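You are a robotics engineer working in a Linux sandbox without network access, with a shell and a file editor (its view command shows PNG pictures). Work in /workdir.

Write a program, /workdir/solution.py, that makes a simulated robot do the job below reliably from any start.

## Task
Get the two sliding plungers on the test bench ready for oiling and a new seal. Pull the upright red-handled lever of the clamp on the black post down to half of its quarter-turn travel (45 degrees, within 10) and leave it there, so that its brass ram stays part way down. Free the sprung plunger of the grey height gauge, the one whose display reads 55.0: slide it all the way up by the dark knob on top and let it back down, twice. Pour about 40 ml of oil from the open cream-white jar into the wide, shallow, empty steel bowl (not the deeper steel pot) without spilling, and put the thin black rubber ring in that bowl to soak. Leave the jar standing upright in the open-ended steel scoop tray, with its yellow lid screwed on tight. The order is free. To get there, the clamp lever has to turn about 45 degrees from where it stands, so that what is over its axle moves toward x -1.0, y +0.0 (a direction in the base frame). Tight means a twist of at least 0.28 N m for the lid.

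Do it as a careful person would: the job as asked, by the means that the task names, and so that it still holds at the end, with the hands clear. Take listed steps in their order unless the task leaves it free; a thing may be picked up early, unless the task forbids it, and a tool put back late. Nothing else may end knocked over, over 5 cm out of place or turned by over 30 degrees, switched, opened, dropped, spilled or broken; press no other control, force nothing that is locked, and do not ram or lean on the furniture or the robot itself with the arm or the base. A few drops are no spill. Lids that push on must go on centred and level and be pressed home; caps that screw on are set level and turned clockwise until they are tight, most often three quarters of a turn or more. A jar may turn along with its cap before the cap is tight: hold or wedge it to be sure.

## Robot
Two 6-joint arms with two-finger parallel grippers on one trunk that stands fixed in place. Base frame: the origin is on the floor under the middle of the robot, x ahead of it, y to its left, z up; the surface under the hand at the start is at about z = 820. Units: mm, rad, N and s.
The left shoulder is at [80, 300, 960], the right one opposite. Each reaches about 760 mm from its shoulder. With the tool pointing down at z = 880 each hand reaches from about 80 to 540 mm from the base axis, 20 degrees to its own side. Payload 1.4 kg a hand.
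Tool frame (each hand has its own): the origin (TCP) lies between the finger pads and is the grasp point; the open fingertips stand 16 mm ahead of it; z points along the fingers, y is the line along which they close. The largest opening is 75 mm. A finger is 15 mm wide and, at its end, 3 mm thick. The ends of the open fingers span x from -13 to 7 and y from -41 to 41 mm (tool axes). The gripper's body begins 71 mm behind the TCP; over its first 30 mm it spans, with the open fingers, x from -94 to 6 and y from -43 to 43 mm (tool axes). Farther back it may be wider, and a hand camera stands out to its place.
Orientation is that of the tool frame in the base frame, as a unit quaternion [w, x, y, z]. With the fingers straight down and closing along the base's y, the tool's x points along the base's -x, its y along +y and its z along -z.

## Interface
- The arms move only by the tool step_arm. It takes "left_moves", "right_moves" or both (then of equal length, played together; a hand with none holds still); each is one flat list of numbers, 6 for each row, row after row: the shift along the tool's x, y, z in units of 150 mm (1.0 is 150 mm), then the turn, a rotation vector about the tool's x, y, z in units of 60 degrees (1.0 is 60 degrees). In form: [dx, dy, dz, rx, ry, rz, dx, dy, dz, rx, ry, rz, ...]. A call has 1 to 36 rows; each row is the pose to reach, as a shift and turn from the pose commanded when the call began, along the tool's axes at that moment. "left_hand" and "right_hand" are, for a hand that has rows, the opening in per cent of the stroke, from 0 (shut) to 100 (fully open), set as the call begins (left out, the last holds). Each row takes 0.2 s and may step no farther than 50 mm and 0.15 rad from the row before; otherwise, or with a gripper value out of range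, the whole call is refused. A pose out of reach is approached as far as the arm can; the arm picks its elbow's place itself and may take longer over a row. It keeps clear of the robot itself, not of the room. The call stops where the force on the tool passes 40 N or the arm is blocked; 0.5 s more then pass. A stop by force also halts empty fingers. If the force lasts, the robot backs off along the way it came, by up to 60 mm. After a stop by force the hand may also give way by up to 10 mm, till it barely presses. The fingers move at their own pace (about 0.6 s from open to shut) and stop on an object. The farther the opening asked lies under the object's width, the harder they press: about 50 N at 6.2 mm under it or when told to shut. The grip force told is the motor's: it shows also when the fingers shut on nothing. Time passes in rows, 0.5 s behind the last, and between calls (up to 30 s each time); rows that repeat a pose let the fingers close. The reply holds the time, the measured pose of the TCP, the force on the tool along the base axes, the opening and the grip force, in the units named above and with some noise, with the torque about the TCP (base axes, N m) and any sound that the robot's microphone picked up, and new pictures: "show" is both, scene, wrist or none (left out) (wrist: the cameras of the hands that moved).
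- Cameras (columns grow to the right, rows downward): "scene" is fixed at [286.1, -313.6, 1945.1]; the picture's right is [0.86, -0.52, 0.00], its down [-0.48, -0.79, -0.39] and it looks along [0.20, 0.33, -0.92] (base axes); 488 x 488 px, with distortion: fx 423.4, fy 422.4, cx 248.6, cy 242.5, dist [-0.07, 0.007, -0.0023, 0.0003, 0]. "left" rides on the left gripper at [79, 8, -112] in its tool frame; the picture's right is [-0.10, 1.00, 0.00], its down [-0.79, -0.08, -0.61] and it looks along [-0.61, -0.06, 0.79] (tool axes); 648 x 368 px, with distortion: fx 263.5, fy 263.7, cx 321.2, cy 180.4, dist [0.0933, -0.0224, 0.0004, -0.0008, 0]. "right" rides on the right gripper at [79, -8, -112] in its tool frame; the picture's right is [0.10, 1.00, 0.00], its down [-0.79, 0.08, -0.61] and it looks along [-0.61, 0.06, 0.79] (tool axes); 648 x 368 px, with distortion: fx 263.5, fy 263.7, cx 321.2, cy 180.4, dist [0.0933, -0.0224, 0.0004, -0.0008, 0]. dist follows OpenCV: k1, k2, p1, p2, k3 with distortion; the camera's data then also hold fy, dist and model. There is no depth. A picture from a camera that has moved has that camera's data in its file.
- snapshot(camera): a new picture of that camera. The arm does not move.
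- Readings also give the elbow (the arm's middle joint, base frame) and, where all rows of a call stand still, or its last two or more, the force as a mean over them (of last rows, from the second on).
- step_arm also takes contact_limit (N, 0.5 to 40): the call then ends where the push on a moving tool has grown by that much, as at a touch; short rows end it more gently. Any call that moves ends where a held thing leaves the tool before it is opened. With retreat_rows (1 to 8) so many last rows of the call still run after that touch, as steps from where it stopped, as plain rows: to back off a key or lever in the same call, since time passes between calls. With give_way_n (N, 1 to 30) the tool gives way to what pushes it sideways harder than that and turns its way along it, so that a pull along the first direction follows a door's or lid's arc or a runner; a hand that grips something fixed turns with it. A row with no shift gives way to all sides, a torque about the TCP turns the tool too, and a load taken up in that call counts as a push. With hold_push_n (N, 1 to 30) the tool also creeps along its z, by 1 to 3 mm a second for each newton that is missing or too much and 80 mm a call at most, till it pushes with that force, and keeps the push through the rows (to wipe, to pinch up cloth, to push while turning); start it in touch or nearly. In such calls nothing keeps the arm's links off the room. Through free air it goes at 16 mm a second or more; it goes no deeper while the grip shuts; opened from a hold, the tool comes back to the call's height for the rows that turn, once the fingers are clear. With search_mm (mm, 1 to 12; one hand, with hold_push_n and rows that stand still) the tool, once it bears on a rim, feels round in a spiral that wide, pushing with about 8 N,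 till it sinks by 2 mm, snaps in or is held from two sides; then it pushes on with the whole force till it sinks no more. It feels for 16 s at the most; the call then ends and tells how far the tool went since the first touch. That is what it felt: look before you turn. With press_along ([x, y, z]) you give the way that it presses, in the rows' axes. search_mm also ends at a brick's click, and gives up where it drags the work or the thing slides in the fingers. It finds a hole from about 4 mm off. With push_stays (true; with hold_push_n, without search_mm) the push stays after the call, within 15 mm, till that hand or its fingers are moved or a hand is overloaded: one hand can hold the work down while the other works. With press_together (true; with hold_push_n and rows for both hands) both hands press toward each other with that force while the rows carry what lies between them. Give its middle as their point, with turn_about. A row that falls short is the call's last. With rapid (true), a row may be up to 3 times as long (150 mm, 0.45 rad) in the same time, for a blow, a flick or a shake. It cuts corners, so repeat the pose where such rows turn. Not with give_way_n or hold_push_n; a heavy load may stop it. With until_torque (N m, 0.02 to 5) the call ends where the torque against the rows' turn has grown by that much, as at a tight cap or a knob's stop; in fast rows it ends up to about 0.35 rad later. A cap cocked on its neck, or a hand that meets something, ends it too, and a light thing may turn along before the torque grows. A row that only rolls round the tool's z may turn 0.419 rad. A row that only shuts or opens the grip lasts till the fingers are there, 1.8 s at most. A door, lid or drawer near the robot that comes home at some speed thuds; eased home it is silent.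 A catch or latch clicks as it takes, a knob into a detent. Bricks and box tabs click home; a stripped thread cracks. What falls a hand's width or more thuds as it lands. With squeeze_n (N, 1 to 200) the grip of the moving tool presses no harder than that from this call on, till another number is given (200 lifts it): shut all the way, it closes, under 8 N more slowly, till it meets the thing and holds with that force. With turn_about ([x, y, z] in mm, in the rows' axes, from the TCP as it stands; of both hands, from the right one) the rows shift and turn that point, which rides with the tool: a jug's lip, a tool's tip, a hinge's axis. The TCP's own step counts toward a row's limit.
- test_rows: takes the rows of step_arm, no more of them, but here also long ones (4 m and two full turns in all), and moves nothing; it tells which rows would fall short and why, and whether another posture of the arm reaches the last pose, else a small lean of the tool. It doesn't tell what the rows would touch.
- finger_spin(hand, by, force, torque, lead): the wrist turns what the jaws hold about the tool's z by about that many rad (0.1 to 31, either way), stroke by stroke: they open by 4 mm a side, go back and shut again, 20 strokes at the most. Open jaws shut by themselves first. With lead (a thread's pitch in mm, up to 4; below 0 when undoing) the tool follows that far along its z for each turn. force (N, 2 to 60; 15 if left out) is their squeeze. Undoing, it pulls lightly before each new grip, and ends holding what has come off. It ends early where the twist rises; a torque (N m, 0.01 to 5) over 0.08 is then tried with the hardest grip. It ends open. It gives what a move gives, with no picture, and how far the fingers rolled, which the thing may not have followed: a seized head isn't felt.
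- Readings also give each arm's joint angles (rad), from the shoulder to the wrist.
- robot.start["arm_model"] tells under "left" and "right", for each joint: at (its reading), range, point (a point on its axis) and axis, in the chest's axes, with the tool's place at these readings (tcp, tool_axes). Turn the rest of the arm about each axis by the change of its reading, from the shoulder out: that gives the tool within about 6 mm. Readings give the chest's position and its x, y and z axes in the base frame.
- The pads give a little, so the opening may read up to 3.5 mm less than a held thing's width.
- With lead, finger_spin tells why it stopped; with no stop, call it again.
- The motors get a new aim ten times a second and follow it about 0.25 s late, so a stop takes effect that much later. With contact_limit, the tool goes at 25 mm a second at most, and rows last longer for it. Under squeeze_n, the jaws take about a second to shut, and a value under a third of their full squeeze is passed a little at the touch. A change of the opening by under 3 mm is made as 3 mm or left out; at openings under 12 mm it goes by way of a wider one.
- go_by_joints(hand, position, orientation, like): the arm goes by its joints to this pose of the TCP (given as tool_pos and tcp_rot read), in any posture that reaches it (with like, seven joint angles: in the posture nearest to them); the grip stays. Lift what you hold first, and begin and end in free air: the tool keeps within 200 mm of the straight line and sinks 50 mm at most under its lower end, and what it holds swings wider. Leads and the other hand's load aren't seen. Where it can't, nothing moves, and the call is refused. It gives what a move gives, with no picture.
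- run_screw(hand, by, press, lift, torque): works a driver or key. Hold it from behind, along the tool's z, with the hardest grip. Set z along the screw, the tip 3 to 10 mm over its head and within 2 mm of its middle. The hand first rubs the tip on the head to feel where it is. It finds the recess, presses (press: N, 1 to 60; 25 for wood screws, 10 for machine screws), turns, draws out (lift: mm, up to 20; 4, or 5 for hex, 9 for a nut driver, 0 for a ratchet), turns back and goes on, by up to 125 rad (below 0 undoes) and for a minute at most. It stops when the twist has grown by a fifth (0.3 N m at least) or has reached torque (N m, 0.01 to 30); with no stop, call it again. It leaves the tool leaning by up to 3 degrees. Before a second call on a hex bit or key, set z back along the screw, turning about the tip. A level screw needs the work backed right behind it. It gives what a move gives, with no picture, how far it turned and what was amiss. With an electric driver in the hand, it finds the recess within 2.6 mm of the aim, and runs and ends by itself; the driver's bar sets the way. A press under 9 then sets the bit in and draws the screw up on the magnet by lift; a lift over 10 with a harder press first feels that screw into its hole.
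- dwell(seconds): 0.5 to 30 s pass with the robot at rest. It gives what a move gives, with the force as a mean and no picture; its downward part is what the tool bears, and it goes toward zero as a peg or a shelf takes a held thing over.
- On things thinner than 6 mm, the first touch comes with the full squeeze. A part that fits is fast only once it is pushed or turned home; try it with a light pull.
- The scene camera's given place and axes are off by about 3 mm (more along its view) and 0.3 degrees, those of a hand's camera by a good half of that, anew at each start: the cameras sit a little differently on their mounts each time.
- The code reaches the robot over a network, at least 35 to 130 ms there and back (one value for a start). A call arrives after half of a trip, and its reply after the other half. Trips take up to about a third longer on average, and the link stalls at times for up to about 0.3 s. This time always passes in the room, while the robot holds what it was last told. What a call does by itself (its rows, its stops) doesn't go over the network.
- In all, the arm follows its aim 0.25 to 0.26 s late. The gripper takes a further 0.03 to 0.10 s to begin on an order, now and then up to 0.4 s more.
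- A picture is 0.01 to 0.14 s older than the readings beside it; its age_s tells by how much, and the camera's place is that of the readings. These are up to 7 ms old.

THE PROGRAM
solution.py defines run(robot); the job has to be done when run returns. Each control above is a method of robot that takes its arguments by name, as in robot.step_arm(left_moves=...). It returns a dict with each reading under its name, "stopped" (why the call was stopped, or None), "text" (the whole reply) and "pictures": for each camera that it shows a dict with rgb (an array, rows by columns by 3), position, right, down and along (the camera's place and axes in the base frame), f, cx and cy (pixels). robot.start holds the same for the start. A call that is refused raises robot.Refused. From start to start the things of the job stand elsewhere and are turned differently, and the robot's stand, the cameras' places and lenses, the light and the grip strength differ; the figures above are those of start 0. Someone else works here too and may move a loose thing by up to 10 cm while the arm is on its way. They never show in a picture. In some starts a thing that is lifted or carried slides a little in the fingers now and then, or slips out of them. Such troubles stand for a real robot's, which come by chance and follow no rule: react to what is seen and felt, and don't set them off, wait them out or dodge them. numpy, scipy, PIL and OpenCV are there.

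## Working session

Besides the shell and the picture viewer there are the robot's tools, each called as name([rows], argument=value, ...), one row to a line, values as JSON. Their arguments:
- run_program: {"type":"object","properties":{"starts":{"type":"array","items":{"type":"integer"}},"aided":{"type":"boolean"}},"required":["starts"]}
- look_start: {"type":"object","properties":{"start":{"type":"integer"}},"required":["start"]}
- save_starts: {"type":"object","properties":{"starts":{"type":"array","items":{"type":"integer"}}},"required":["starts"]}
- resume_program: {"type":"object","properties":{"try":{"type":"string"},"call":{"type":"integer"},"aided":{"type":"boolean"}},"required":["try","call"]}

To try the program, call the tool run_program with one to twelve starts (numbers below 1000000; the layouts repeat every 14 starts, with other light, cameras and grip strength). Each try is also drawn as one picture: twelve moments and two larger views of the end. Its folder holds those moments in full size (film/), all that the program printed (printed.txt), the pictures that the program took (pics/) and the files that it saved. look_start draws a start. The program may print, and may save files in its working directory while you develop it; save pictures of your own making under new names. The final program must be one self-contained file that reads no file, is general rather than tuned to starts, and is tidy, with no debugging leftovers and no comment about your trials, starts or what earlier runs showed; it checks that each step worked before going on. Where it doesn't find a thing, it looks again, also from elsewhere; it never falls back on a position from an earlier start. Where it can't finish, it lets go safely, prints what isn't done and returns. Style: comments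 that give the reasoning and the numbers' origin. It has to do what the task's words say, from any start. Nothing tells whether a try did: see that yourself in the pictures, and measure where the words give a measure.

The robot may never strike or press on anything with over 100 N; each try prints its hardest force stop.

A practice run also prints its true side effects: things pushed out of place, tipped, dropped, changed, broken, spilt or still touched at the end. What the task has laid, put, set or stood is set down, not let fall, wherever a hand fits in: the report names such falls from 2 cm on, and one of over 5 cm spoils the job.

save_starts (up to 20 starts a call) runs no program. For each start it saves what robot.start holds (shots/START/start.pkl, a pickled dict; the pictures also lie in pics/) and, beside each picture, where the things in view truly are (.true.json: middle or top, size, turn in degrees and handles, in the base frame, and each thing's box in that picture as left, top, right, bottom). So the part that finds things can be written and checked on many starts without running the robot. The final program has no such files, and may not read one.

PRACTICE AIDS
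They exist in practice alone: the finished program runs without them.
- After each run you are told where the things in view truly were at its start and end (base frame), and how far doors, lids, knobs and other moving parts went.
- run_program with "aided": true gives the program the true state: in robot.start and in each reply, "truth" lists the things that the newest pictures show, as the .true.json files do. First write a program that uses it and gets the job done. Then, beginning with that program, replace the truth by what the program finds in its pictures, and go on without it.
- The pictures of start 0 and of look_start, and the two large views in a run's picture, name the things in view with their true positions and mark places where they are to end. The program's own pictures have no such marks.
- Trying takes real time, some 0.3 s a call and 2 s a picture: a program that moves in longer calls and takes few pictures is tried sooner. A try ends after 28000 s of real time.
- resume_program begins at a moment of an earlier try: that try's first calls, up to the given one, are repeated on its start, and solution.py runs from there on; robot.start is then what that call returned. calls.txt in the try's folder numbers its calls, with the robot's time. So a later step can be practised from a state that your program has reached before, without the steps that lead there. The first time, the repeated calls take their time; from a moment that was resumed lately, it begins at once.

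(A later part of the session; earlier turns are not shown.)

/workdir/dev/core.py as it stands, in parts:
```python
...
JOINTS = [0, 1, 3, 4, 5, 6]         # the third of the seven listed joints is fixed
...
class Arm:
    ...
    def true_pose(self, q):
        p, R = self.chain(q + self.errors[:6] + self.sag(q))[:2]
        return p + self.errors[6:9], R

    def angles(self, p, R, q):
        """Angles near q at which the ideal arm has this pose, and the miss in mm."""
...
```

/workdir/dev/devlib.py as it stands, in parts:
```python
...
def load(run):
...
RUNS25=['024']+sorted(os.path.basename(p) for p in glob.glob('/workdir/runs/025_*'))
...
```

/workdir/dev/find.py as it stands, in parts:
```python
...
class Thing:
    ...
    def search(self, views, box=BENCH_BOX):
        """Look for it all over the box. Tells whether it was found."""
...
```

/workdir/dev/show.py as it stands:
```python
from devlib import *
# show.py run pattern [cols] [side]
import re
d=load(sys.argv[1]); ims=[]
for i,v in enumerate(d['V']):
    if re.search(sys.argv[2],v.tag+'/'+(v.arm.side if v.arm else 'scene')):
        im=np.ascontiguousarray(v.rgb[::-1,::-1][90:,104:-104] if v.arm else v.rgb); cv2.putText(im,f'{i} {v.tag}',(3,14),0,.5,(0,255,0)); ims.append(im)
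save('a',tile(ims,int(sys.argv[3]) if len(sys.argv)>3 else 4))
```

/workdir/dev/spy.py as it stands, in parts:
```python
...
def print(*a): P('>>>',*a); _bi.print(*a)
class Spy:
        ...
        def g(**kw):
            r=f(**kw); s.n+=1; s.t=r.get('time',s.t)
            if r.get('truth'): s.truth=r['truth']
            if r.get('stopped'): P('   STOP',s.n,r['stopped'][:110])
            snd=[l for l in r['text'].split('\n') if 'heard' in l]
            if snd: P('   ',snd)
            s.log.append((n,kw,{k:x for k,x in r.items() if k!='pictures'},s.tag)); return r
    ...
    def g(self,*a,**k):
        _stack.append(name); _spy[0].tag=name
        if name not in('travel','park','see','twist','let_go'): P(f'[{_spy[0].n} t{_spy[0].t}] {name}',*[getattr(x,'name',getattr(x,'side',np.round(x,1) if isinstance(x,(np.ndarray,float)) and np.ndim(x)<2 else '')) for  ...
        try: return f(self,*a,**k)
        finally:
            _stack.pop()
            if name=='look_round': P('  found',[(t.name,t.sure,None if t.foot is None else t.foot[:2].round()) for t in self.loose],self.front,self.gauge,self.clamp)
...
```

```bash
cd /workdir/runs; sed -n '/pour_oil/,/tip_out/p' 025_start43/out.txt | head -50; echo ...;  sed -n '/pull_lever/,$p' 025_start43/out.txt | head -24; echo; sed -n '/trouble: the jar has left/,/stow_jar/p' 025_start51/out.txt | grep -v '^    [0-9]' | head -40; grep -B6 'trouble: the jar has left' 025_start51/out.txt; cd ../dev; python show.py 025_start43 'pull_lever/' 2
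```

```text
[71 t120.2] pour_oil
[71 t120.2] move jar [322.   5. 820.]
[71 t120.2] approach right jar 
    73 r n1 p=[440.3  -3.3 986.2] e=[15.  11.6  3. ] F=[-1. -1. -6.] o=75.0
  fit v26 jar [428.4 -11.3 821.2] d=[2.7 3.3 1.2] tilt=0.0 share=0.80 c=[431.0, -16.0, 864.0] t=0
    75 r n3 p=[439.8   1.2 926.1] e=[11.7 12.8 -8.6] F=[ 5.  3. -4.] o=75.0
  fit v27 jar [428.7  -8.  819.1] d=[ 0.3  3.3 -0.9] tilt=0.0 share=0.63 c=[431.0, -16.0, 864.0] t=0
    77 r n3 p=[437.2  -1.2 922.9] e=[ 8.9  7.1 25.3] F=[-6. -6. -6.] o=75.0
    78 r n9 p=[441.6   3.1 867.1] e=[13.4 11.4  4.5] F=[-7. -6. -6.] o=75.0
[78 t130.5] shut_on right jar
    79 r n6 p=[439.9   2.  864.8] e=[-1.7 -1.1 -2.2] F=[-7. -6. -1.] o=61.7
>>> trouble: the fingers shut to 61.7 mm, not on the jar
    80 r n6 p=[439.2   1.5 864. ] e=[-2.4 -1.6 -3.1] F=[-6. -5. -5.] o=74.6
    81 r n6 p=[426.5  -8.6 937.2] e=[-12.8  -9.5   0.6] F=[ 6.  6. -3.] o=74.6
[83 t141.8] check_places 
  fit v28 lid [385.   83.3 821.4] d=[0.3 3.4 0. ] tilt=0.0 share=0.85 c=[390.0, 80.0, 827.0] t=0
  fit v28 jar [425. -12. 819.] d=[-3.7 -4.  -0. ] tilt=0.0 share=0.85 c=[430.0, -16.0, 864.0] t=0
  fit v28 bowl [ 417.7 -155.5  818.8] d=[-1.   0.6 -0. ] tilt=0.0 share=0.75 c=[421.0, -158.0, 848.0] t=0
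  fit v28 tray [426.3 360.9 819. ] d=[-0.   0.7 -0. ] tilt=0.0 share=0.81 
[84 t141.8] pour_oil
[84 t141.8] move jar [322.   5. 820.]
[84 t141.8] approach right jar 
    86 r n3 p=[425.8 -11.5 974.2] e=[-2.6 -3.3 -8.3] F=[-8. -8. -4.] o=74.6
  fit v29 jar [433.   -5.9 823.8] d=[4.3 2.1 3.8] tilt=0.0 share=0.64 c=[430.0, -16.0, 864.0] t=0
    88 r n2 p=[422.7 -13.9 933. ] e=[-10.   -7.7  -4.2] F=[-8. -8. -3.] o=74.6
  fit v30 jar [426.8 -11.3 819.6] d=[-6.2 -5.4 -0.4] tilt=0.0 share=0.76 c=[430.0, -16.0, 864.0] t=0
    90 r n3 p=[422.3 -16.4 894.1] e=[-4.2 -4.8 -4. ] F=[-7. -5. -1.] o=74.6
    91 r n5 p=[435.4  -2.8 863.8] e=[9.  8.9 0.7] F=[-8. -8. -2.] o=74.6
[91 t152.0] shut_on right jar
    92 r n6 p=[436.7  -1.1 864.2] e=[1.3 1.7 0.4] F=[-3. -3.  1.] o=65.5
[92 t154.0] set_down right [322.   5. 820.]
[92 t154.0] carry right [329.8  16.9 864.6] 
    93 r n10 p=[364.9  65.7 899. ] e=[35.6 49.4 16.5] F=[8. 9. 1.] o=65.5
  fit v31 jar [364.4  56.8 852.1] d=[ 5.7  1.6 -1.7] tilt=1.5 share=0.85 c=[368.0, 53.0, 897.0] t=3
[94 t156.7] lower right [323.7  13.8 866.9] 
    95 r n8 p=[326.2  15.6 879.9] e=[2.8 2.4 1.5] F=[ 2.  4. -1.] o=65.5
    96 r n7 p=[325.8  16.  864.1] e=[2.5 2.8 4.6] F=[-1. -1. -1.] o=65.3
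    97 r n1 p=[326.   15.8 866.6] e=[2.7 2.6 3. ] F=[ 3.  5. -3.] o=65.3
    98 r n6 p=[326.8  16.8 868.7] e=[3.7 3.5 5.1] F=[ 2.  4. -1.] o=75.0
    99 r n8 p=[317.5   3.9 953.7] e=[-4.5 -6.6  0.6] F=[-2. -2. -2.] o=75.0
  fit v32 jar [324.8   9.9 818.8] d=[ 0.7  2.6 -1.2] tilt=0.0 share=0.89 c=[329.0, 9.0, 864.0] t=0
[101 t170.3] approach right jar 
    103 r n3 p=[336.2  22.1 978.5] e=[11.6 12.5 -3.8] F=[-6. -8. -6.] o=75.0
  fit v33 jar [323.2  10.7 820.2] d=[-1.6  0.8  0.2] tilt=0.0 share=0.92 c=[329.0, 9.0, 864.0] t=0
    105 r n2 p=[323.4   7.9 942. ] e=[ 0.6 -2.4  8.3] F=[-3. -6. -3.] o=75.0
  fit v34 jar [323.1  10.8 819.3] d=[-0.1  0.  -0.7] tilt=0.0 share=0.86 c=[329.0, 9.0, 864.0] t=0
    107 r n4 p=[329.2  20.4 900. ] e=[ 6.4 10.1  2.1] F=[5. 6. 1.] o=75.0
    108 r n6 p=[324.9  14.4 861.9] e=[ 2.2  4.2 -0.9] F=[4. 4. 0.] o=75.0
[108 t180.5] gauge_oil 
  fit v35 jar [324.1  11.1 818.8] d=[ 1.1  0.4 -1.2] tilt=0.0 share=0.67 c=[329.0, 9.0, 864.0] t=0
...
[219 t375.9] pull_lever
[219 t375.9] home_in right  [ 685.  -202.5 1108. ]  
    221 r n3 p=[ 557.  -201.9 1142.7] e=[ 7.2  0.7 -1.3] F=[2. 0. 3.] o=60.0
  fit v58 lever [ 686.7 -204.8 1108.5] d=[ 1.7 -2.3  0.5] tilt=0.0 share=0.89 c=[688.0, -208.0, 1068.0] n=0.0
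    223 r n3 p=[ 610.5 -202.7 1130.4] e=[1.1 2.2 1.5] F=[-4. -0. -0.] o=60.0
  fit v59 lever [ 688.4 -204.7 1108.8] d=[1.7 0.1 0.4] tilt=0.0 share=0.89 c=[688.0, -208.0, 1068.0] n=0.0
    225 r n2 p=[ 650.7 -203.1 1121.2] e=[1.  1.7 2.2] F=[-9. -1. -3.] o=60.0
  fit v60 lever [ 687.3 -204.8 1109.2] d=[-1.1 -0.1  0.3] tilt=0.0 share=0.63 c=[688.0, -208.0, 1068.0] n=0.0
    227 r n1 p=[ 652.8 -204.4 1116.1] e=[-0.7  0.5 -1.9] F=[-5. -1. -2.] o=60.0
    228 r n5 p=[ 686.9 -203.2 1110.8] e=[-0.4  1.7  1.9] F=[-7. -1. -3.] o=60.0
    229 r n6 p=[ 686.8 -205.6 1110.7] e=[-0.  -2.4 -0.1] F=[-2.  0.  0.] o=19.4
    230 r n17 p=[ 630.2 -202.7 1096.2] e=[20.2  2.2 21.1] F=[ 5. -1.  1.] o=19.4
    231 r n7 p=[ 621.7 -202.7 1088.5] e=[28.2  2.1 37.2] F=[ 0. -3.  6.] o=19.4
    232 r n5 p=[ 617.5 -202.6 1084. ] e=[30.7  2.2 49.3] F=[-2. -3.  8.] o=19.4
    233 r n6 p=[ 617.1 -191.  1028.2] e=[30.2 13.7 -6.5] F=[-0. -0.  2.] o=59.3
    234 r n10 p=[ 510.7 -186.3 1007.7] e=[32.3 18.6 -9.3] F=[ 4.  1. -2.] o=59.3
  LEVER None c=[646.0, -208.0, 1053.0] n=40.1
>>> trouble: the lever's angle does not show
    240 r n6 p=[ 429.4  -87.8 1133.4] e=[-1.4 -2.1 -0.5] F=[1. 7. 3.] o=75.0
>>> trouble: the right hand cannot reach [ 371.  -51. 1147.]
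    241 r n6 p=[ 430.5  -86.  1133.9] e=[-0.4 -0.4 -0.1] F=[0. 7. 3.] o=75.0
>>> trouble: the right hand cannot reach [ 371.  -51. 1147.]
    242 r n6 p=[ 430.3  -86.2 1134. ] e=[-0.5 -0.5  0. ] F=[0. 7. 3.] o=75.0
>>> trouble: the right hand cannot reach [ 371.  -51. 1147.]

>>> trouble: the jar has left the right hand
[165 t266.1] check_places 
  fit v57 lid [392.4  40.  820.3] d=[-0.3  0.7 -0. ] tilt=0.0 share=0.03 
  fit v57 bowl [ 425.8 -173.   817.9] d=[ 0.8 -0.6  0. ] tilt=0.0 share=0.17 c=[391.0, -225.0, 848.0] t=0
  fit v57 tray [426.9 198.7 820.5] d=[-0.8 -2.2 -0. ] tilt=0.0 share=0.90 
[166 t266.1] look_round
  found [('lid', True, array([419.,  62.])), ('jar', True, array([ 486., -146.])), ('bowl', True, array([ 398., -214.])), ('tray', True, array([428., 201.]))] 270.0 [665.  70. 820.] [ 697.5 -250.   820. ]
[201 t311.7] pour_oil
[201 t311.7] move jar [330.  10. 820.]
[201 t311.7] approach right jar 
  fit v75 jar [ 487.9 -147.5  820.5] d=[ 1.6 -1.7  0.5] tilt=0.0 share=0.90 c=[481.0, -159.0, 864.0] t=0
  fit v76 jar [ 487.3 -148.5  819.8] d=[-0.6 -1.1 -0.2] tilt=0.0 share=0.82 c=[481.0, -159.0, 864.0] t=0
[208 t323.4] shut_on right jar
[209 t325.4] set_down right [330.  10. 820.]
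[209 t325.4] carry right [331.4   9.8 862.7] 
  fit v77 jar [330.2   9.4 832.3] d=[ 1.5  0.  -1.1] tilt=0.8 share=0.85 c=[325.0, -5.0, 874.0] t=1
[211 t330.6] lower right [330.    9.5 863.7] 
  fit v78 jar [328.1   9.4 822.5] d=[-4.3 -2.1  2.5] tilt=0.0 share=0.81 c=[322.0, -5.0, 864.0] t=0
[218 t342.3] approach right jar 
  fit v79 jar [330.1   7.3 823. ] d=[ 2. -2.  3.] tilt=0.0 share=0.90 c=[322.0, -5.0, 864.0] t=0
  fit v80 jar [329.3   7.3 822.3] d=[-0.8 -0.1  2.3] tilt=0.0 share=0.89 c=[322.0, -5.0, 864.0] t=0
[225 t351.1] gauge_oil 
  fit v81 jar [328.5   8.4 822.3] d=[-0.8  1.2  2.3] tilt=0.0 share=0.65 c=[322.0, -5.0, 864.0] t=0
  OIL 34.125 97.4 [(34.375, 0.21), (34.375, 0.2), (34.125, 0.33)]
[226 t351.1] shut_on right jar
[227 t353.3] tip_out 39.2
[227 t353.3] carry right [ 427.8 -207.6  939.4] 
  fit v82 jar [ 439.9 -202.9  899.4] d=[ 1.7  0.3 -0.3] tilt=19.9 share=0.78 c=[419.0, -218.0, 941.0] t=20
  fit v82 bowl [ 397.3 -213.4  818.7] d=[-1.   0.8 -1.3] tilt=0.0 share=1.00 c=[391.0, -225.0, 848.0] t=0
  fit v83 jar [ 472.3 -194.   905.5] d=[ 0.8  0.7 -5.3] tilt=56.6 share=0.86 c=[427.0, -215.0, 931.0] t=60
  HOLD aimed 76.0 believed 76.5 c=[427.0, -216.0, 947.0] t=79
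[235 t379.1] set_down right [330.  10. 820.]
[235 t379.1] carry right [331.6   9.9 870.1] 
  fit v85 jar [333.9  14.7 838.6] d=[ 1.5  0.5 -0.3] tilt=1.6 share=0.87 c=[327.0, -1.0, 884.0] t=4
[237 t385.5] lower right [330.3   9.6 870.4] 
[242 t393.6] approach right jar 
  fit v86 jar [333.1   9.6 823.3] d=[ 2.  -1.2  3.3] tilt=0.0 share=0.95 c=[326.0, -2.0, 864.0] t=0
  fit v87 jar [332.7  10.2 822.8] d=[-0.4  0.6  2.8] tilt=0.0 share=0.89 c=[326.0, -2.0, 864.0] t=0
[250 t400.2] gauge_oil 
  fit v88 jar [332.9  11.5 821.1] d=[0.2 1.2 1.1] tilt=0.0 share=0.71 c=[326.0, -2.0, 864.0] t=0
  OIL 34.375 98.2 [(34.625, 0.21), (34.375, 0.24), (34.375, 0.25)]
[160 t251.1] shut_on right jar
    161 r n6 p=[323.5   1.  865.6] e=[ 0.2  0.1 -0.2] F=[0. 1. 2.] o=65.5
[161 t253.2] tip_out 40.0
[161 t253.2] carry right [ 453.5 -162.2  936. ] 
    162 r n28 p=[ 452.  -163.9  940.5] e=[-1.7 -1.9 -3.7] F=[6. 2. 0.] o=50.4
>>> trouble: the jar has left the right hand
```

View /workdir/v/a.png

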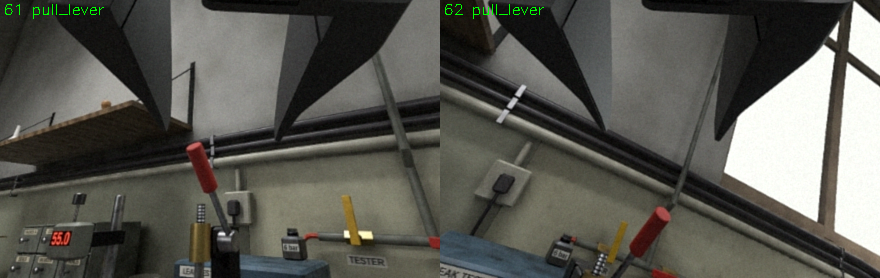

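```bash
cd /workdir/dev; cat > t45.py <<'EOF'
from devlib import *
d=load(sys.argv[1]); A=d['A']; side=sys.argv[2]; a=A[side]
print('errors',np.degrees(a.errors[:6]),a.errors[6:9]); print('limits',np.degrees(a.limits).T)
lo,hi=map(int,sys.argv[3:5])
for p in d['plays']:
    if p['side']==side and lo<=p['call']<=hi:
        print(p['call']+1,p['tag'][-28:].ljust(28),len(p['qs']),'goal',np.degrees(p['qs'][-1]).round(0),'moved',np.degrees(p['qs'][-1]-p['q0']).round(0),'err',np.degrees(p['q1']-p['qs'][-1]).round(1))
EOF
python t45.py 025_start43 right 70 100;  python t45.py 025_start43 right 226 240 | tail -n +4; python - <<'EOF'
import pickle
d=pickle.load(open('/workdir/runs/025_start43/log.pkl','rb'))
for i in (76,92,230): print(d['calls'][i][2]['text'][:900],'\n')
EOF
```

```text
errors [ 0.91 -1.06 -0.45  7.03 -0.19  0.77] [27.47 -3.7  -5.53]
limits [[-148.  -88.    2.  -88.    2. -118.]
 [ 173.  118.  175.   88.  178.  118.]]
72 our_oil.move.approach.travel 19 goal [40. 47. 35. 81. 91.  2.] moved [ 78.  75. -81.  20.   4.   9.] err [ 0.6  0.2  0.9 -4.6  0.9  0.8]
73 pour_oil.move.approach       1 goal [40. 47. 35. 81. 91.  2.] moved [-1. -0. -1.  5. -1. -1.] err [-0.2 -0.4  0.1 -4.6 -0.2 -0.1]
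75 pour_oil.move.approach       3 goal [40. 55. 33. 81. 90.  2.] moved [ 0.  8. -2.  5. -0.  0.] err [ 0.1 -0.3  2.2 -5.7 -0.4  0.3]
77 pour_oil.move                3 goal [40. 61. 31. 81. 90.  2.] moved [ 0.  6. -4.  6.  0. -0.] err [-0.1 -6.4  5.4 -5.8 -0.2  0.1]
78 pour_oil.move                9 goal [40. 58. 43. 71. 90.  2.] moved [ 0.  4.  7. -4.  0. -0.] err [-0.   4.  -9.1  2.7 -0.1 -0.4]
79 pour_oil.move.shut_on        6 goal [40. 62. 34. 74. 90.  2.] moved [0. 0. 0. 0. 0. 0.] err [ 0.1 -0.2  0.9 -0.2  0.3  0. ]
80 let_go                       6 goal [40. 62. 34. 74. 90.  2.] moved [-0.  0. -1.  0. -0. -0.] err [ 0.2 -0.1  1.  -0.2  0.4  0.1]
81 let_go                       6 goal [40. 54. 33. 77. 90.  2.] moved [-0. -8. -2.  4. -0. -0.] err [ 0.2 -3.3  6.1 -0.5  0.3  0.2]
82 let_go.park.travel           1 goal [40. 55. 28. 85. 91.  2.] moved [ -0.   4. -11.   8.  -0.   0.] err [-0.  -4.  11.7 -7.3  0.  -0. ]
83 let_go.park.travel           20 goal [-37. -27. 115.  60.  87.  -7.] moved [-77. -78.  76. -17.  -3.  -8.] err [ -9.6   7.1  -4.7  16.5 -10.4  -7.5]
85 our_oil.move.approach.travel 21 goal [ 43.  48.  34.  81.  91. -26.] moved [ 90.  68. -77.   4.  14. -11.] err [  9.9 -12.8  13.4  -9.2  11.9   7.9]
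86 pour_oil.move.approach       3 goal [ 43.  48.  34.  81.  91. -26.] moved [-10.  13. -13.   9. -12.  -8.] err [-0.7 -4.1  9.2 -5.5 -1.8 -0.2]
88 pour_oil.move.approach       2 goal [ 42.  57.  29.  83.  91. -26.] moved [  0.  13. -14.   8.   1.  -0.] err [ 0.3 -7.9 15.7 -8.1  0.3  0.1]
90 pour_oil.move                3 goal [ 42.  56.  40.  77.  90. -26.] moved [-0.  7. -5.  2. -1. -0.] err [-0.1 -2.4  5.4 -2.7 -0.2 -0.1]
91 pour_oil.move                5 goal [ 42.  55.  49.  68.  90. -26.] moved [ 0.  1.  4. -6.  0.  0.] err [  0.2   5.8 -11.1   5.6   0.3  -0.1]
92 pour_oil.move.shut_on        6 goal [ 42.  61.  38.  74.  91. -26.] moved [0. 0. 0. 0. 0. 0.] err [-0.   0.3 -0.8  0.1 -0.2 -0. ]
93 pour_oil.move.set_down.carry 10 goal [ 55.  41.  70.  62.  90. -25.] moved [ 12. -20.  32. -12.  -0.   1.] err [  0.1  17.4 -35.4  15.3   0.7   0.2]
95 pour_oil.move.set_down.lower 8 goal [ 55.  38.  76.  57.  90. -25.] moved [  0. -21.  41. -20.  -1.   0.] err [ 0.1  4.  -6.6  5.5  0.7  0.3]
96 pour_oil.move.set_down.lower 7 goal [ 55.  39.  79.  54.  90. -25.] moved [-0. -3.  9. -9. -1. -0.] err [-0.1  0.3 -1.7  1.1 -0.1 -0.5]
97 pour_oil.move.set_down.lower 1 goal [ 55.  39.  78.  55.  90. -25.] moved [ 0. -1.  1. -0.  0.  1.] err [-0.2  0.4 -1.5  0.8 -0.3 -0.5]
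98 pour_oil.move.set_down.lower 6 goal [ 55.  39.  78.  55.  90. -25.] moved [ 0. -0.  1. -1.  0.  1.] err [-0.2  0.2 -1.6  0.7 -0.1 -0.5]
99 pour_oil.move                8 goal [ 55.  37.  61.  74.  90. -25.] moved [  0.  -2. -16.  19.   0.   0.] err [-0.  -2.7  4.1 -1.8 -0.1 -0.3]
101 pour_oil.move.park.travel    19 goal [-37. -27. 115.  60.  87.  -7.] moved [-92. -61.  50. -12.  -2.  18.] err [ -7.7   3.3   4.7   0.5 -12.4  -4. ]
227 pull_lever                   1 goal [ 12.  20.  79.  -1. 103.   3.] moved [-0.  1. -1.  0. -0. -0.] err [ 0.1 -0.   0.3  0.   0.2  0. ]
228 pull_lever                   5 goal [ 11.  27.  70.  -0. 102.   2.] moved [-1.  8. -9.  1. -1. -0.] err [ 0.3  0.1 -0.5  0.5  0.6  0.2]
229 pull_lever                   6 goal [ 12.  27.  70.   0. 103.   3.] moved [0. 0. 0. 0. 0. 0.] err [-0.3  0.1 -0.6  0.9 -0.4 -0.6]
230 pull_lever                   17 goal [ 15.  10. 117. -45. 106.  -1.] moved [  3. -17.  47. -46.   3.  -3.] err [ 0.1  3.5 -5.5 -1.9  1.5 -0.3]
231 pull_lever                   7 goal [ 16.  12. 127. -62. 106.  -3.] moved [  1.  -2.  16. -15.  -1.  -1.] err [ 0.5  5.  -8.3 -4.4  3.6 -0.9]
232 pull_lever                   5 goal [ 16.  15. 132. -74. 107.  -4.] moved [-0. -2. 13. -7. -3. -0.] err [ 0.5  5.4 -9.9 -5.9  4.  -1.2]
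233 pull_lever                   6 goal [ 16.  15. 132. -74. 107.  -4.] moved [-1. -5. 10.  6. -4.  1.] err [ 1.6  7.4 -8.3  0.2  3.6 -1. ]
234 pull_lever                   10 goal [ 23.  -1. 157. -83. 114.  -5.] moved [  6. -23.  33. -10.   4.  -0.] err [ 1.6 10.3 -7.9 -2.6  2.9 -1.5]
235 pull_lever.travel            3 goal [ 25.  -2. 143. -69. 117.  -6.] moved [ -0. -11.  -5.  17.   0.  -0.] err [-0.3 -3.2  3.  -0.   0.2 -0.3]
236 pull_lever.travel            10 goal [-22. -11. 115.   6.  42. -22.] moved [-47.  -6. -31.  76. -75. -15.] err [-4.9 -4.4  9.5 -9.3 -8.6  6.6]
238 pull_lever.travel            17 goal [ 48.  21.  73.  47. 160.  56.] moved [ 75.  37. -51.  50. 126.  72.] err [ 6.2 -3.3 -3.5 13.6  9.1 -5.3]
240 let_go                       6 goal [ 54.  18.  70.  61. 169.  51.] moved [0. 0. 0. 0. 0. 0.] err [-0.  -0.1  0.1  0.7 -0.  -0.4]
241 let_go                       6 goal [ 54.  18.  70.  61. 169.  51.] moved [ 0.  0. -0. -1.  0.  0.] err [ 0.  -0.4  0.6 -0.8 -0.1 -0.9]
time: 128.1
left_tool_pos: [256.8, 421.6, 1024.2]
left_tcp_rot: [0.217, -0.255, 0.941, 0.055]
left_force: [0.2, -0.7, -1.2]
left_torque: [-0.02, -0.01, 0.0]
left_opening: 75.0
left_gripper_force: 0.1
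left_joint angles: [-0.562, -0.387, 0.0, 1.977, 1.101, 1.55, -0.03]
left_elbow: [-8.2, 256.9, 1204.0]
right_tool_pos: [440.1, 16.7, 927.6]
right_tcp_rot: [0.113, -0.32, 0.939, 0.043]
right_force: [-5.8, -5.7, -6.5]
right_torque: [0.94, -1.09, 0.06]
right_opening: 75.0
right_gripper_force: 0.2
right_joint angles: [0.691, 0.944, 0.0, 0.641, 1.314, 1.571, 0.035]
right_elbow: [240.0, -151.1, 1114.9]
right hand out of reach, approached as far as the arm can: row 1 (row 1: joint 4 at its end (1 is at the shoulder); short by 7.0 mm and 0.035 rad)
right joints allow a turn about the tool's z of: [2.094, -2.094]
chest position: [-0.1, -0.1, 959.8]
chest axes: [[1.0, 0.0, 0.0], [0.0, 1.0, 0.0], [0.0,  

time: 156.7
left_tool_pos: [256.8, 421.8, 1024.3]
left_tcp_rot: [0.217, -0.255, 0.941, 0.055]
left_force: [0.1, -0.7, 0.0]
left_torque: [0.03, -0.06, -0.06]
left_opening: 75.0
left_gripper_force: 0.0
left_joint angles: [-0.564, -0.387, 0.0, 1.977, 1.101, 1.55, -0.03]
left_elbow: [-7.2, 256.8, 1204.1]
right_tool_pos: [362.8, 90.6, 901.9]
right_tcp_rot: [0.084, -0.635, 0.768, 0.013]
right_force: [7.7, 9.2, 0.8]
right_torque: [0.2, -0.12, 0.06]
right_opening: 65.5
right_gripper_force: 51.7
right_joint angles: [0.955, 1.021, 0.0, 0.6, 1.349, 1.59, -0.429]
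right_elbow: [202.1, -100.1, 1098.0]
right joints allow a turn about the tool's z of: [2.443, -1.571]
chest position: [-0.1, -0.1, 959.8]
chest axes: [[1.0, 0.0, 0.0], [0.0, 1.0, 0.0], [0.0, 0.0, 1.0]] 

time: 395.7
left_tool_pos: [260.9, 414.3, 1024.1]
left_tcp_rot: [0.202, -0.266, 0.942, 0.045]
left_force: [1.3, -0.6, -0.2]
left_torque: [0.01, -0.06, 0.01]
left_opening: 74.6
left_gripper_force: 0.1
left_joint angles: [-0.532, -0.356, 0.0, 1.95, 1.131, 1.555, 0.021]
left_elbow: [-1.9, 263.1, 1207.0]
right_tool_pos: [595.5, -208.4, 1123.2]
right_tcp_rot: [0.819, 0.048, 0.572, -0.009]
right_force: [0.4, -3.0, 5.9]
right_torque: [-0.05, 0.04, 0.08]
right_opening: 19.4
right_gripper_force: 14.6
right_joint angles: [0.279, 0.291, 0.0, 2.072, -1.166, 1.922, -0.061]
right_elbow: [151.9, -273.9, 1213.0]
right joints allow a turn about the tool's z of: [2.094, -1.92]
chest position: [-0.2, -0.1, 959.8]
chest axes: [[1.0, 0.0, 0.0001], [0.0, 1.0, 0.0], [-0.0001, 0.0, 1.0]] 
```

```bash
cd /workdir/dev; cat > t46.py <<'EOF'
from devlib import *
import re
for run in sorted(glob.glob('/workdir/runs/02[2-9]*')):
    d=pickle.load(open(run+'/log.pkl','rb')); n=0
    for side in ('left','right'):
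        e=d['arms'][side]['errors']; Q=np.degrees([np.array(c[2][side+'_joint angles'])[JOINTS] for c in d['calls'] if side+'_joint angles' in c[2]])
        if '025' in run: print(run[-7:],side[0],'off',np.degrees(e[:6]).round(1),e[6:9].round(0),'min',Q.min(0).round(0),'max',Q.max(0).round(0))
    for i,c in enumerate(d['calls']):
        m=re.search(r'(\w+) hand out of reach.*',c[2]['text'])
        if m and n<4:
            n+=1; s=m.group(1); print('     ',run[-7:],i+1,c[3],np.degrees(np.array(c[2][s+'_joint angles'])[JOINTS]).round(1),np.degrees(d['arms'][s]['errors'][:6]).round(1),s,m.group(0)[55:200])
EOF
python t46.py
```

```text
start42 l off [-0.4 -0.5 -0.6  2.5 -0.5  1.5] [14. -1. -3.] min [-35. -27.  35.  -8.  53. -61.] max [ 61.  55. 119.  84. 121.  95.]
start42 r off [-0.3 -0.6 -0.9 -2.3 -0.9  0.6] [-8. -1.  2.] min [-33. -27.  68. -43.  34. -38.] max [ 67.  33. 150.  86. 157.  56.]
start43 l off [-0.2 -0.7 -0.5 -2.   0.1 -1.8] [-11.   1.   2.] min [-32. -27.  42.  -2.  54. -45.] max [ 48.  43. 119.  87. 121.  95.]
start43 r off [ 0.9 -1.1 -0.4  7.  -0.2  0.8] [27. -4. -6.] min [-50. -30.  34. -86.  33. -37.] max [ 85.  62. 152.  81. 169.  55.]
      start43 77 see [39.6 54.1 36.7 75.3 90.   2. ] [ 0.9 -1.1 -0.4  7.  -0.2  0.8] right an: row 1 (row 1: joint 4 at its end (1 is at the shoulder); short by 7.0 mm and 0.035 rad)
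      start43 82 travel [40.  50.4 40.  77.  90.6  1.7] [ 0.9 -1.1 -0.4  7.  -0.2  0.8] right an: row 1 (row 1: joint 4 at its end (1 is at the shoulder); short by 7.0 mm and 0.017 rad)
start44 l off [-0.3  0.2 -0.8  2.5 -0.8 -0.1] [6. 8. 1.] min [-33. -27.  39.  -6.  54. -55.] max [ 55.  46. 119.  85. 121.  96.]
start44 r off [-0.  -0.6 -0.7 -0.3  0.6 -1.7] [-8.  8.  2.] min [-34. -27.  53. -55.  35. -38.] max [ 66.  51. 151.  85. 152.  55.]
start45 l off [ 1.3 -0.4 -0.7  2.8  2.8 -1. ] [ 9.  6. -1.] min [-34. -27.  22.  21.  53. -37.] max [ 48.  69. 119.  80. 122.  55.]
start45 r off [ 0.1 -0.8 -0.7 -0.4  0.7 -0.1] [-6. 10. -0.] min [-34. -27.  37.  22.  54. -38.] max [ 42.  57. 120.  87. 122.  55.]
start46 l off [ 0.4 -0.4 -1.1 -2.7  0.8  2.2] [-15.   5.   2.] min [-33. -27.  32.  -0.  54. -70.] max [ 49.  57. 119.  87. 121.  91.]
start46 r off [ 0.3 -0.7 -0.5  2.6  1.2  4.2] [ 7.  1. -1.] min [-35. -27.  20. -51.  39. -38.] max [ 70.  58. 151.  84. 157.  55.]
start47 l off [ 0.2 -0.6 -0.7  3.2  0.2 -2. ] [12. -2. -3.] min [-36. -27.  39.  -7.  53. -66.] max [ 54.  45. 119.  84. 121.  98.]
start47 r off [-0.3 -0.9 -0.3  1.1  0.3  0.9] [ 3.  2. -2.] min [-33. -27.  40. -45.  34. -37.] max [ 69.  48. 150.  87. 153.  55.]
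start48 l off [-0.1 -0.5 -1.   0.1 -0.3 -3. ] [-3.  5. -1.] min [-33. -27.  35.  -3.  54. -72.] max [ 54.  48. 119.  86. 122.  97.]
start48 r off [-0.5 -0.5 -0.9 -1.8 -1.1 -1.1] [-13.   7.   0.] min [-32. -27.  38. -47.  36. -54.] max [ 66.  52. 157.  85. 154.  55.]
start50 l off [-0.1 -0.6 -0.5 -1.4  0.2 -0.7] [-4. -0.  1.] min [-33. -27.  31.  -1.  54. -65.] max [ 52.  50. 120.  86. 121.  95.]
start50 r off [ 0.1 -0.8 -0.6 -1.1  0.7 -0.9] [-5.  2.  1.] min [-33. -27.  34. -48.  34. -38.] max [ 68.  53. 150.  87. 152.  55.]
start51 l off [ 0.  -0.6 -0.5  0.9  0.7  1.6] [ 8. 11. -0.] min [-33. -32.  26.  -4.  55. -74.] max [ 57.  65. 119.  88. 120.  94.]
start51 r off [-0.7 -0.5 -1.1 -3.4 -2.1  0.4] [-10.   9.   2.] min [-33. -29.  44. -48.  39. -43.] max [ 66.  47. 157.  87. 154.  55.]
start52 l off [ 0.1 -0.4 -0.7  2.8 -0.1  0. ] [11.  4. -1.] min [-33. -27.  32.  21.  54. -37.] max [ 59.  51. 119.  83. 121.  55.]
start52 r off [ 0.  -0.8 -0.8  1.9  0.5 -0.2] [ 3.  4. -1.] min [-34. -27.  69.  21.  54. -37.] max [ 42.  33. 119.  74. 121.  55.]
start54 l off [ 0.6 -0.5 -1.3 -1.4  3.1  2.9] [-3.  4.  0.] min [-33. -27.  28.  -1.  54. -79.] max [ 51.  52. 120.  87. 120.  92.]
start54 r off [-0.2 -0.6 -1.  -2.5 -1.1  1.2] [-3.  1.  1.] min [-32. -27.  34. -44.  38. -41.] max [ 69.  54. 150.  87. 153.  55.]
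start55 l off [ 0.  -0.2 -1.2  1.2  0.4  0.6] [0. 6. 1.] min [-33. -27.  31.  -4.  54. -61.] max [ 54.  60. 120.  86. 121.  95.]
start55 r off [ 0.  -0.9 -0.4 -0.3 -0.2  3.2] [-2.  6.  0.] min [-34. -27.  36. -48.  36. -37.] max [ 67.  59. 162.  86. 153.  55.]
```

```bash
cd /workdir/dev; cat > t47.py <<'EOF'
from devlib import *
R=[]
for run in sorted(glob.glob('/workdir/runs/02[2-9]*')):
    d=pickle.load(open(run+'/log.pkl','rb'))
    for p in d['plays']:
        if 'q1' not in p: continue
        off=np.degrees(d['arms'][p['side']]['errors'][3]); g=np.degrees(p['qs'][-1]); q=np.degrees(p['q1'])
        if (g[3]+off>86 or q[3]+off>87) and abs(off)>1.5: R.append((off,run[-2:],p['side'][0],p['call']+1,len(p['qs']),g[3],q[3],q[2],q[4],q[5]))
for r in sorted(R): print('off %.1f %s %s call %d n%d goal %.1f got %.1f  j3 %.0f j5 %.0f j6 %.0f'%r)
EOF
python t47.py | tail -42
```

```text
off 2.5 44 l call 199 n25 goal 84.5 got 84.1  j3 54 j5 90 j6 1
off 2.5 44 l call 201 n1 goal 84.7 got 84.9  j3 54 j5 91 j6 1
off 2.5 44 l call 207 n6 goal 83.7 got 84.3  j3 52 j5 91 j6 1
off 2.5 42 l call 199 n1 goal 83.7 got 83.9  j3 70 j5 90 j6 -2
off 2.8 52 l call 71 n18 goal 86.1 got 83.3  j3 33 j5 91 j6 2
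off 2.8 52 l call 72 n1 goal 86.1 got 83.1  j3 32 j5 90 j6 1
off 3.2 47 l call 150 n17 goal 85.6 got 84.0  j3 46 j5 90 j6 30
off 3.2 47 l call 151 n1 goal 85.6 got 83.8  j3 46 j5 89 j6 30
off 7.0 43 r call 72 n19 goal 80.7 got 76.1  j3 36 j5 92 j6 2
off 7.0 43 r call 73 n1 goal 80.7 got 76.1  j3 35 j5 90 j6 2
off 7.0 43 r call 75 n3 goal 81.0 got 75.3  j3 36 j5 90 j6 2
off 7.0 43 r call 77 n3 goal 81.2 got 75.5  j3 36 j5 90 j6 2
off 7.0 43 r call 82 n1 goal 84.7 got 77.4  j3 39 j5 91 j6 2
off 7.0 43 r call 85 n21 goal 81.1 got 71.9  j3 47 j5 103 j6 -18
off 7.0 43 r call 86 n3 goal 81.1 got 75.6  j3 43 j5 89 j6 -26
off 7.0 43 r call 88 n2 goal 83.4 got 75.3  j3 44 j5 91 j6 -26
off 7.0 43 r call 102 n20 goal 84.6 got 81.1  j3 52 j5 104 j6 -20
off 7.0 43 r call 103 n3 goal 84.6 got 80.6  j3 48 j5 89 j6 -25
off 7.0 43 r call 127 n1 goal 85.1 got 80.5  j3 50 j5 90 j6 2
off 7.0 43 r call 128 n1 goal 85.1 got 80.5  j3 46 j5 91 j6 2
off 7.0 43 r call 130 n2 goal 72.8 got 80.8  j3 53 j5 90 j6 2
off 7.0 43 r call 136 n2 goal 79.1 got 78.1  j3 57 j5 90 j6 2
```

```bash
cd /workdir/dev; cat > t48.py <<'EOF'
from devlib import *
R=[];T=[]
for run in RUNS25:
    d=load(run)
    for p in d['plays']:
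        if 'q1' not in p: continue
        a=d['A'][p['side']]; e=np.degrees(np.abs(p['q1']-p['qs'][-1]))
        if not p['o'].get('touching') and run[-2:] not in('43','45','52'): R.append((e.max(),e.argmax()+1,run[-2:],p['tag'][-30:],len(p['qs'])))
        th=a.angles(*a.true_pose(p['q1']),p['q1'])[0]; T.append((np.degrees(th[3]),np.degrees(p['q1'][3]),np.degrees(p['qs'][-1][3]),run[-2:],p['side'][0],p['call']+1))
R.sort(reverse=True); print(len(R)); [print('%.1f j%d %s %s n%d'%r) for r in R[:10]]; print(np.percentile([r[0] for r in R],[50,90,99]))
T.sort(reverse=True); [print('theta %.1f q %.1f goal %.1f %s %s %d'%t) for t in T[:22]]
EOF
python t48.py; cd ..; for r in runs/025*; do echo $r $(grep -c . $r/out.txt) "hooks:" $(sed -n '/start_lid/,/\] tighten/p' $r/out.txt | grep -c 'fit v[0-9]* jar') "T:" $(sed -n '/\] tighten/,/put_in_tray/p' $r/out.txt | grep -o 'T=.*' | sed 's/T=//' | tail -9 | tr '\n' ' '); done
```

```text
1306
5.0 j4 46 park.travel n17
3.8 j3 46 park.travel n1
3.3 j4 47 stow_jar.start_lid.approach n2
2.7 j4 46 soak_ring n8
2.6 j3 50 soak_ring n8
2.5 j4 50 pour_oil.tip_out n20
2.4 j4 24 pour_oil.tip_out n17
2.4 j3 55 ring.take_ring.approach.travel n14
2.2 j3 51 let_go n6
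2.1 j3 51 stow_jar.start_lid.approach n2
[0.55 1.09 1.95]
theta 93.7 q 77.4 goal 84.7 43 r 82
theta 93.7 q 77.4 goal 62.1 43 r 93
theta 93.7 q 76.9 goal 77.4 43 r 81
theta 93.7 q 76.1 goal 80.7 43 r 72
theta 93.7 q 76.1 goal 80.7 43 r 73
theta 93.7 q 75.5 goal 81.2 43 r 77
theta 93.7 q 75.3 goal 81.0 43 r 75
theta 93.7 q 74.1 goal 74.1 43 r 92
theta 93.7 q 74.1 goal 68.5 43 r 91
theta 93.7 q 73.7 goal 73.9 43 r 80
theta 93.7 q 73.6 goal 73.9 43 r 79
theta 92.0 q 73.9 goal 71.2 43 r 78
theta 90.7 q 80.5 goal 80.2 42 l 72
theta 90.5 q 80.5 goal 83.2 46 r 65
theta 90.3 q 80.5 goal 85.1 43 r 128
theta 90.1 q 80.8 goal 72.8 43 r 130
theta 90.1 q 80.6 goal 84.6 43 r 103
theta 90.0 q 80.0 goal 80.5 46 r 66
theta 90.0 q 83.1 goal 86.1 52 l 72
theta 89.8 q 84.0 goal 85.6 47 l 150
theta 89.8 q 80.5 goal 85.1 43 r 127
theta 89.8 q 83.8 goal 85.6 47 l 151
runs/025_start42 254 hooks: 1 T: 0.10/-0.03 0.11/-0.12 0.17/-0.11 0.39/-0.30 0.43/-0.34 0.54/-0.36 0.60/-0.50 0.99/-0.78 0.23/-0.26
runs/025_start43 259 hooks: 1 T: 0.04/-0.02 0.06/0.00 0.07/-0.05 0.02/0.06 0.06/-0.06 0.06/-0.01 0.05/-0.03 0.80/-0.57 0.13/-0.19
runs/025_start44 256 hooks: 1 T: 0.14/-0.15 0.16/-0.10 0.30/-0.25 0.31/-0.23 0.45/-0.32 0.44/-0.33 0.47/-0.37 0.83/-0.73 0.08/-0.14
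runs/025_start45 310 hooks: 0 T:
runs/025_start46 225 hooks: 1 T: 0.03/-0.03 0.23/-0.18 0.32/-0.17 0.38/-0.28 0.47/-0.30 0.47/-0.34 0.55/-0.40 0.97/-0.77 0.17/-0.27
runs/025_start47 256 hooks: 1 T: 0.19/-0.16 0.30/-0.29 0.36/-0.32 0.39/-0.37 0.47/-0.38 0.49/-0.43 0.55/-0.43 0.92/-0.71 0.08/-0.24
runs/025_start48 258 hooks: 1 T: 0.26/-0.20 0.32/-0.17 0.42/-0.24 0.45/-0.33 0.54/-0.41 0.53/-0.38 0.48/-0.30 0.91/-0.74 0.17/-0.20
runs/025_start50 330 hooks: 1 T: 0.08/-0.05 0.09/-0.02 0.34/-0.20 0.39/-0.27 0.41/-0.23 0.47/-0.37 0.53/-0.43 0.68/-0.54 -0.08/0.00
runs/025_start51 323 hooks: 1 T: 0.11/-0.10 0.11/-0.13 0.10/-0.11 0.36/-0.26 0.45/-0.27 0.50/-0.43 0.50/-0.42 0.64/-0.53 -0.08/-0.02
runs/025_start52 289 hooks: 0 T:
runs/025_start54 255 hooks: 1 T: 0.01/0.00 0.08/-0.07 0.08/-0.07 0.34/-0.27 0.42/-0.27 0.52/-0.33 0.51/-0.35 0.65/-0.51 -0.26/0.16
runs/025_start55 224 hooks: 1 T: 0.24/-0.16 0.25/-0.21 0.38/-0.30 0.42/-0.28 0.46/-0.34 0.49/-0.39 0.52/-0.37 0.92/-0.80 0.19/-0.23
```

```bash
cd /workdir/dev; cat > t49.py <<'EOF'
from devlib import *
for run in sys.argv[1:] or RUNS25:
    d=load(run); a=d['A']['left']
    P=[p for p in d['plays'] if p['tag'].endswith('tighten.twist')]; S=[p for p in d['plays'] if p['tag'].endswith('start_lid.twist')]
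    if not P: continue
    first=np.degrees(S[-2]['q0'][5]-S[-1]['q1'][5])
    print(run[-2:],'bench %.0f'%first,' '.join('%.0f:%.2f'%(first+np.degrees(P[0]['q0'][5]-p['q1'][5]),p['T'][2]) for p in P[-10:]))
EOF
python t49.py; sed -n '/start_lid/,/put_in_tray/p' ../runs/025_start43/out.txt | tail -42
```

```text
24 bench 112 216:0.04 229:0.11 242:0.13 253:0.39 257:0.39 260:0.43 264:0.51 267:0.58 270:0.75 269:-0.03
42 bench 112 191:0.09 204:0.10 216:0.11 228:0.17 240:0.39 244:0.43 247:0.54 250:0.60 251:0.99 250:0.23
43 bench 112 139:0.09 153:0.04 166:0.06 179:0.07 191:0.02 204:0.06 217:0.06 230:0.05 238:0.80 237:0.13
44 bench 112 216:0.14 228:0.14 231:0.16 234:0.30 237:0.31 240:0.45 243:0.44 247:0.47 248:0.83 247:0.08
46 bench 111 216:0.10 229:0.03 241:0.23 244:0.32 247:0.38 250:0.47 254:0.47 257:0.55 259:0.97 258:0.17
47 bench 112 216:0.14 230:0.19 242:0.30 245:0.36 248:0.39 251:0.47 255:0.49 259:0.55 260:0.92 259:0.08
48 bench 112 241:0.24 244:0.26 247:0.32 251:0.42 254:0.45 257:0.54 261:0.53 265:0.48 266:0.91 265:0.17
50 bench 112 203:0.06 216:0.08 229:0.09 241:0.34 244:0.39 247:0.41 250:0.47 254:0.53 257:0.68 256:-0.08
51 bench 112 203:0.12 215:0.11 228:0.11 241:0.10 253:0.36 256:0.45 259:0.50 263:0.50 266:0.64 264:-0.08
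54 bench 112 204:0.06 217:0.01 230:0.08 243:0.08 255:0.34 258:0.42 262:0.52 265:0.51 268:0.65 267:-0.26
55 bench 112 230:0.16 232:0.24 236:0.25 239:0.38 242:0.42 245:0.46 249:0.49 252:0.52 253:0.92 252:0.19
    144 l n3 p=[388.1  80.5 878.5] e=[ 2.6 -0.9  3.1] F=[-3.  2.  2.] o=75.0
    145 l n6 p=[385.1  81.3 839.1] e=[-0.4 -0.1 -1.2] F=[-1. -1.  2.] o=75.0
[145 t243.7] shut_on left lid
    146 l n6 p=[384.6  81.3 838.3] e=[-0.5  0.  -0.8] F=[-3.  2.  2.] o=56.6
[146 t245.7] carry left [330.3  18.6 949.7] 
    147 l n20 p=[330.   18.5 949.2] e=[-0.4  0.  -0.5] F=[ 7. -5.  3.] o=56.6
  fit v46 lid [331.3  19.9 930.6] d=[ 0.8  0.6 -1.6] tilt=0.4 share=0.98 c=[335.0, 18.0, 937.0] t=1
  fit v46 jar [324.9  13.2 822.5] d=[-0.8 -1.3  2.5] tilt=0.0 share=0.91 c=[330.0, 13.0, 864.0] t=0
    149 l n3 p=[316.1  19.5 950.1] e=[ 0.  -0.5  1.4] F=[ 6. -5.  2.] o=56.6
    150 l n3 p=[315.1  20.6 941.3] e=[-1.   0.6  0.5] F=[0. 1. 2.] o=56.6
    151 l n12 p=[324.4  12.5 923.9] e=[-0.8  2.3 -2.2] F=[-4.  5. -2.] o=56.6
    152 l n8 p=[326.6   9.4 918.7] e=[-0.5  1.3  4.5] F=[ 0. -0.  6.] o=56.6
    153 l n1 p=[326.1  10.5 918.1] e=[-0.5  1.2  1.4] F=[ 5. -3. 12.] o=56.6
    154 l n23 p=[329.   10.1 917.3] e=[ 1.4 -2.7  0.6] F=[ 5. -5. 12.] o=56.6 T=0.08/0.11
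    155 l n3 p=[328.1  10.5 918.7] e=[ 0.5 -2.3  1.9] F=[ 4. -4.  2.] o=56.6 T=0.10/0.08
    156 l n4 p=[328.4   9.3 931.4] e=[ 0.1 -1.1 -5.3] F=[-6.  8. -4.] o=56.6
  fit v47 closed_jar [328.1   7.8 836.7] d=[ 0.6 -1.4  4. ] tilt=0.4 share=0.77 c=[334.0, 7.0, 877.0] t=1
[157 t266.4] tighten
[157 t266.4] carry left [ 300.  160. 1055.] 
    158 l n29 p=[ 296.8  162.6 1054.9] e=[-3.3  2.6 -0.2] F=[ 3. -1.  2.] o=56.6
  fit v48 closed_jar [314.1 135.4 965.4] d=[-1.8 -1.4 -0.4] tilt=20.1 share=0.93 c=[310.0, 146.0, 1006.0] t=20
    161 r n6 p=[ 261.5   62.  1011.6] e=[6.  1.1 4.7] F=[-1. -3.  0.] o=75.0
  fit v49 closed_jar [312.9 132.  964.3] d=[-1.3 -3.4 -1.1] tilt=19.9 share=0.89 c=[310.0, 146.0, 1006.0] t=20
    163 r n3 p=[ 278.1   94.2 1000.6] e=[2.3 3.8 1.3] F=[-2. -2. -0.] o=75.0
  fit v50 closed_jar [312.7 131.5 964.2] d=[-0.2 -0.5 -0.1] tilt=19.2 share=0.85 c=[310.0, 146.0, 1006.0] t=20
    165 r n4 p=[293.  114.5 998.2] e=[1.1 0.2 3.7] F=[-3. -3.  0.] o=75.0
    166 r n6 p=[310.3 140.6 995.8] e=[2.1 1.6 6.3] F=[-3. -4.  0.] o=75.0
    167 r n6 p=[309.6 141.3 995.2] e=[-0.7  0.7 -0.6] F=[-2. -3.  0.] o=65.8
    168 l n5 p=[ 299.6  160.6 1054.9] e=[ 2.8 -2.  -0. ] F=[-2.  1. -3.] o=56.6 T=0.03/-0.06
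    169 l n5 p=[ 299.3  160.8 1054.8] e=[ 2.4 -1.7 -0.2] F=[-4.  2. -4.] o=56.6 T=0.09/0.04
    170 l n5 p=[ 299.3  161.3 1055.1] e=[ 2.4 -1.2  0. ] F=[-3.  2. -4.] o=56.6 T=0.04/-0.02
    171 l n5 p=[ 299.6  161.5 1055.4] e=[ 2.7 -1.   0.3] F=[-4.  3. -5.] o=56.6 T=0.06/0.00
    172 l n5 p=[ 300.1  161.3 1054.6] e=[ 3.1 -1.2 -0.5] F=[-4.  3. -5.] o=56.6 T=0.07/-0.05
    173 l n5 p=[ 300.4  161.2 1054.3] e=[ 3.2 -1.3 -0.9] F=[-3.  4. -4.] o=56.6 T=0.02/0.06
    174 l n5 p=[ 300.7  161.8 1054.8] e=[ 3.4 -0.7 -0.5] F=[3. 0. 1.] o=56.6 T=0.06/-0.06
    175 l n5 p=[ 301.3  162.  1056.8] e=[ 4.  -0.4  1.5] F=[4. 0. 2.] o=56.6 T=0.06/-0.01
    176 l n5 p=[ 301.3  162.7 1056.6] e=[4.  0.2 1.3] F=[ 4. -1.  2.] o=56.6 T=0.05/-0.03
    177 l n5 p=[ 303.1  161.9 1057. ] e=[ 5.7 -0.5  1.6] F=[7. 1. 4.] o=56.4 T=0.80/-0.57
    178 l n4 p=[ 302.2  162.2 1056.9] e=[ 4.8 -0.2  1.5] F=[-1.  3. -2.] o=56.4 T=0.13/-0.19
    179 r n6 p=[311.6 141.4 998.3] e=[1.3 0.8 2.4] F=[-2. -2. -0.] o=75.0
    180 r n10 p=[ 243.4   38.9 1003.8] e=[ -1.7  -2.7 -10.6] F=[2. 3. 0.] o=75.0
[182 t313.2] put_in_tray
```

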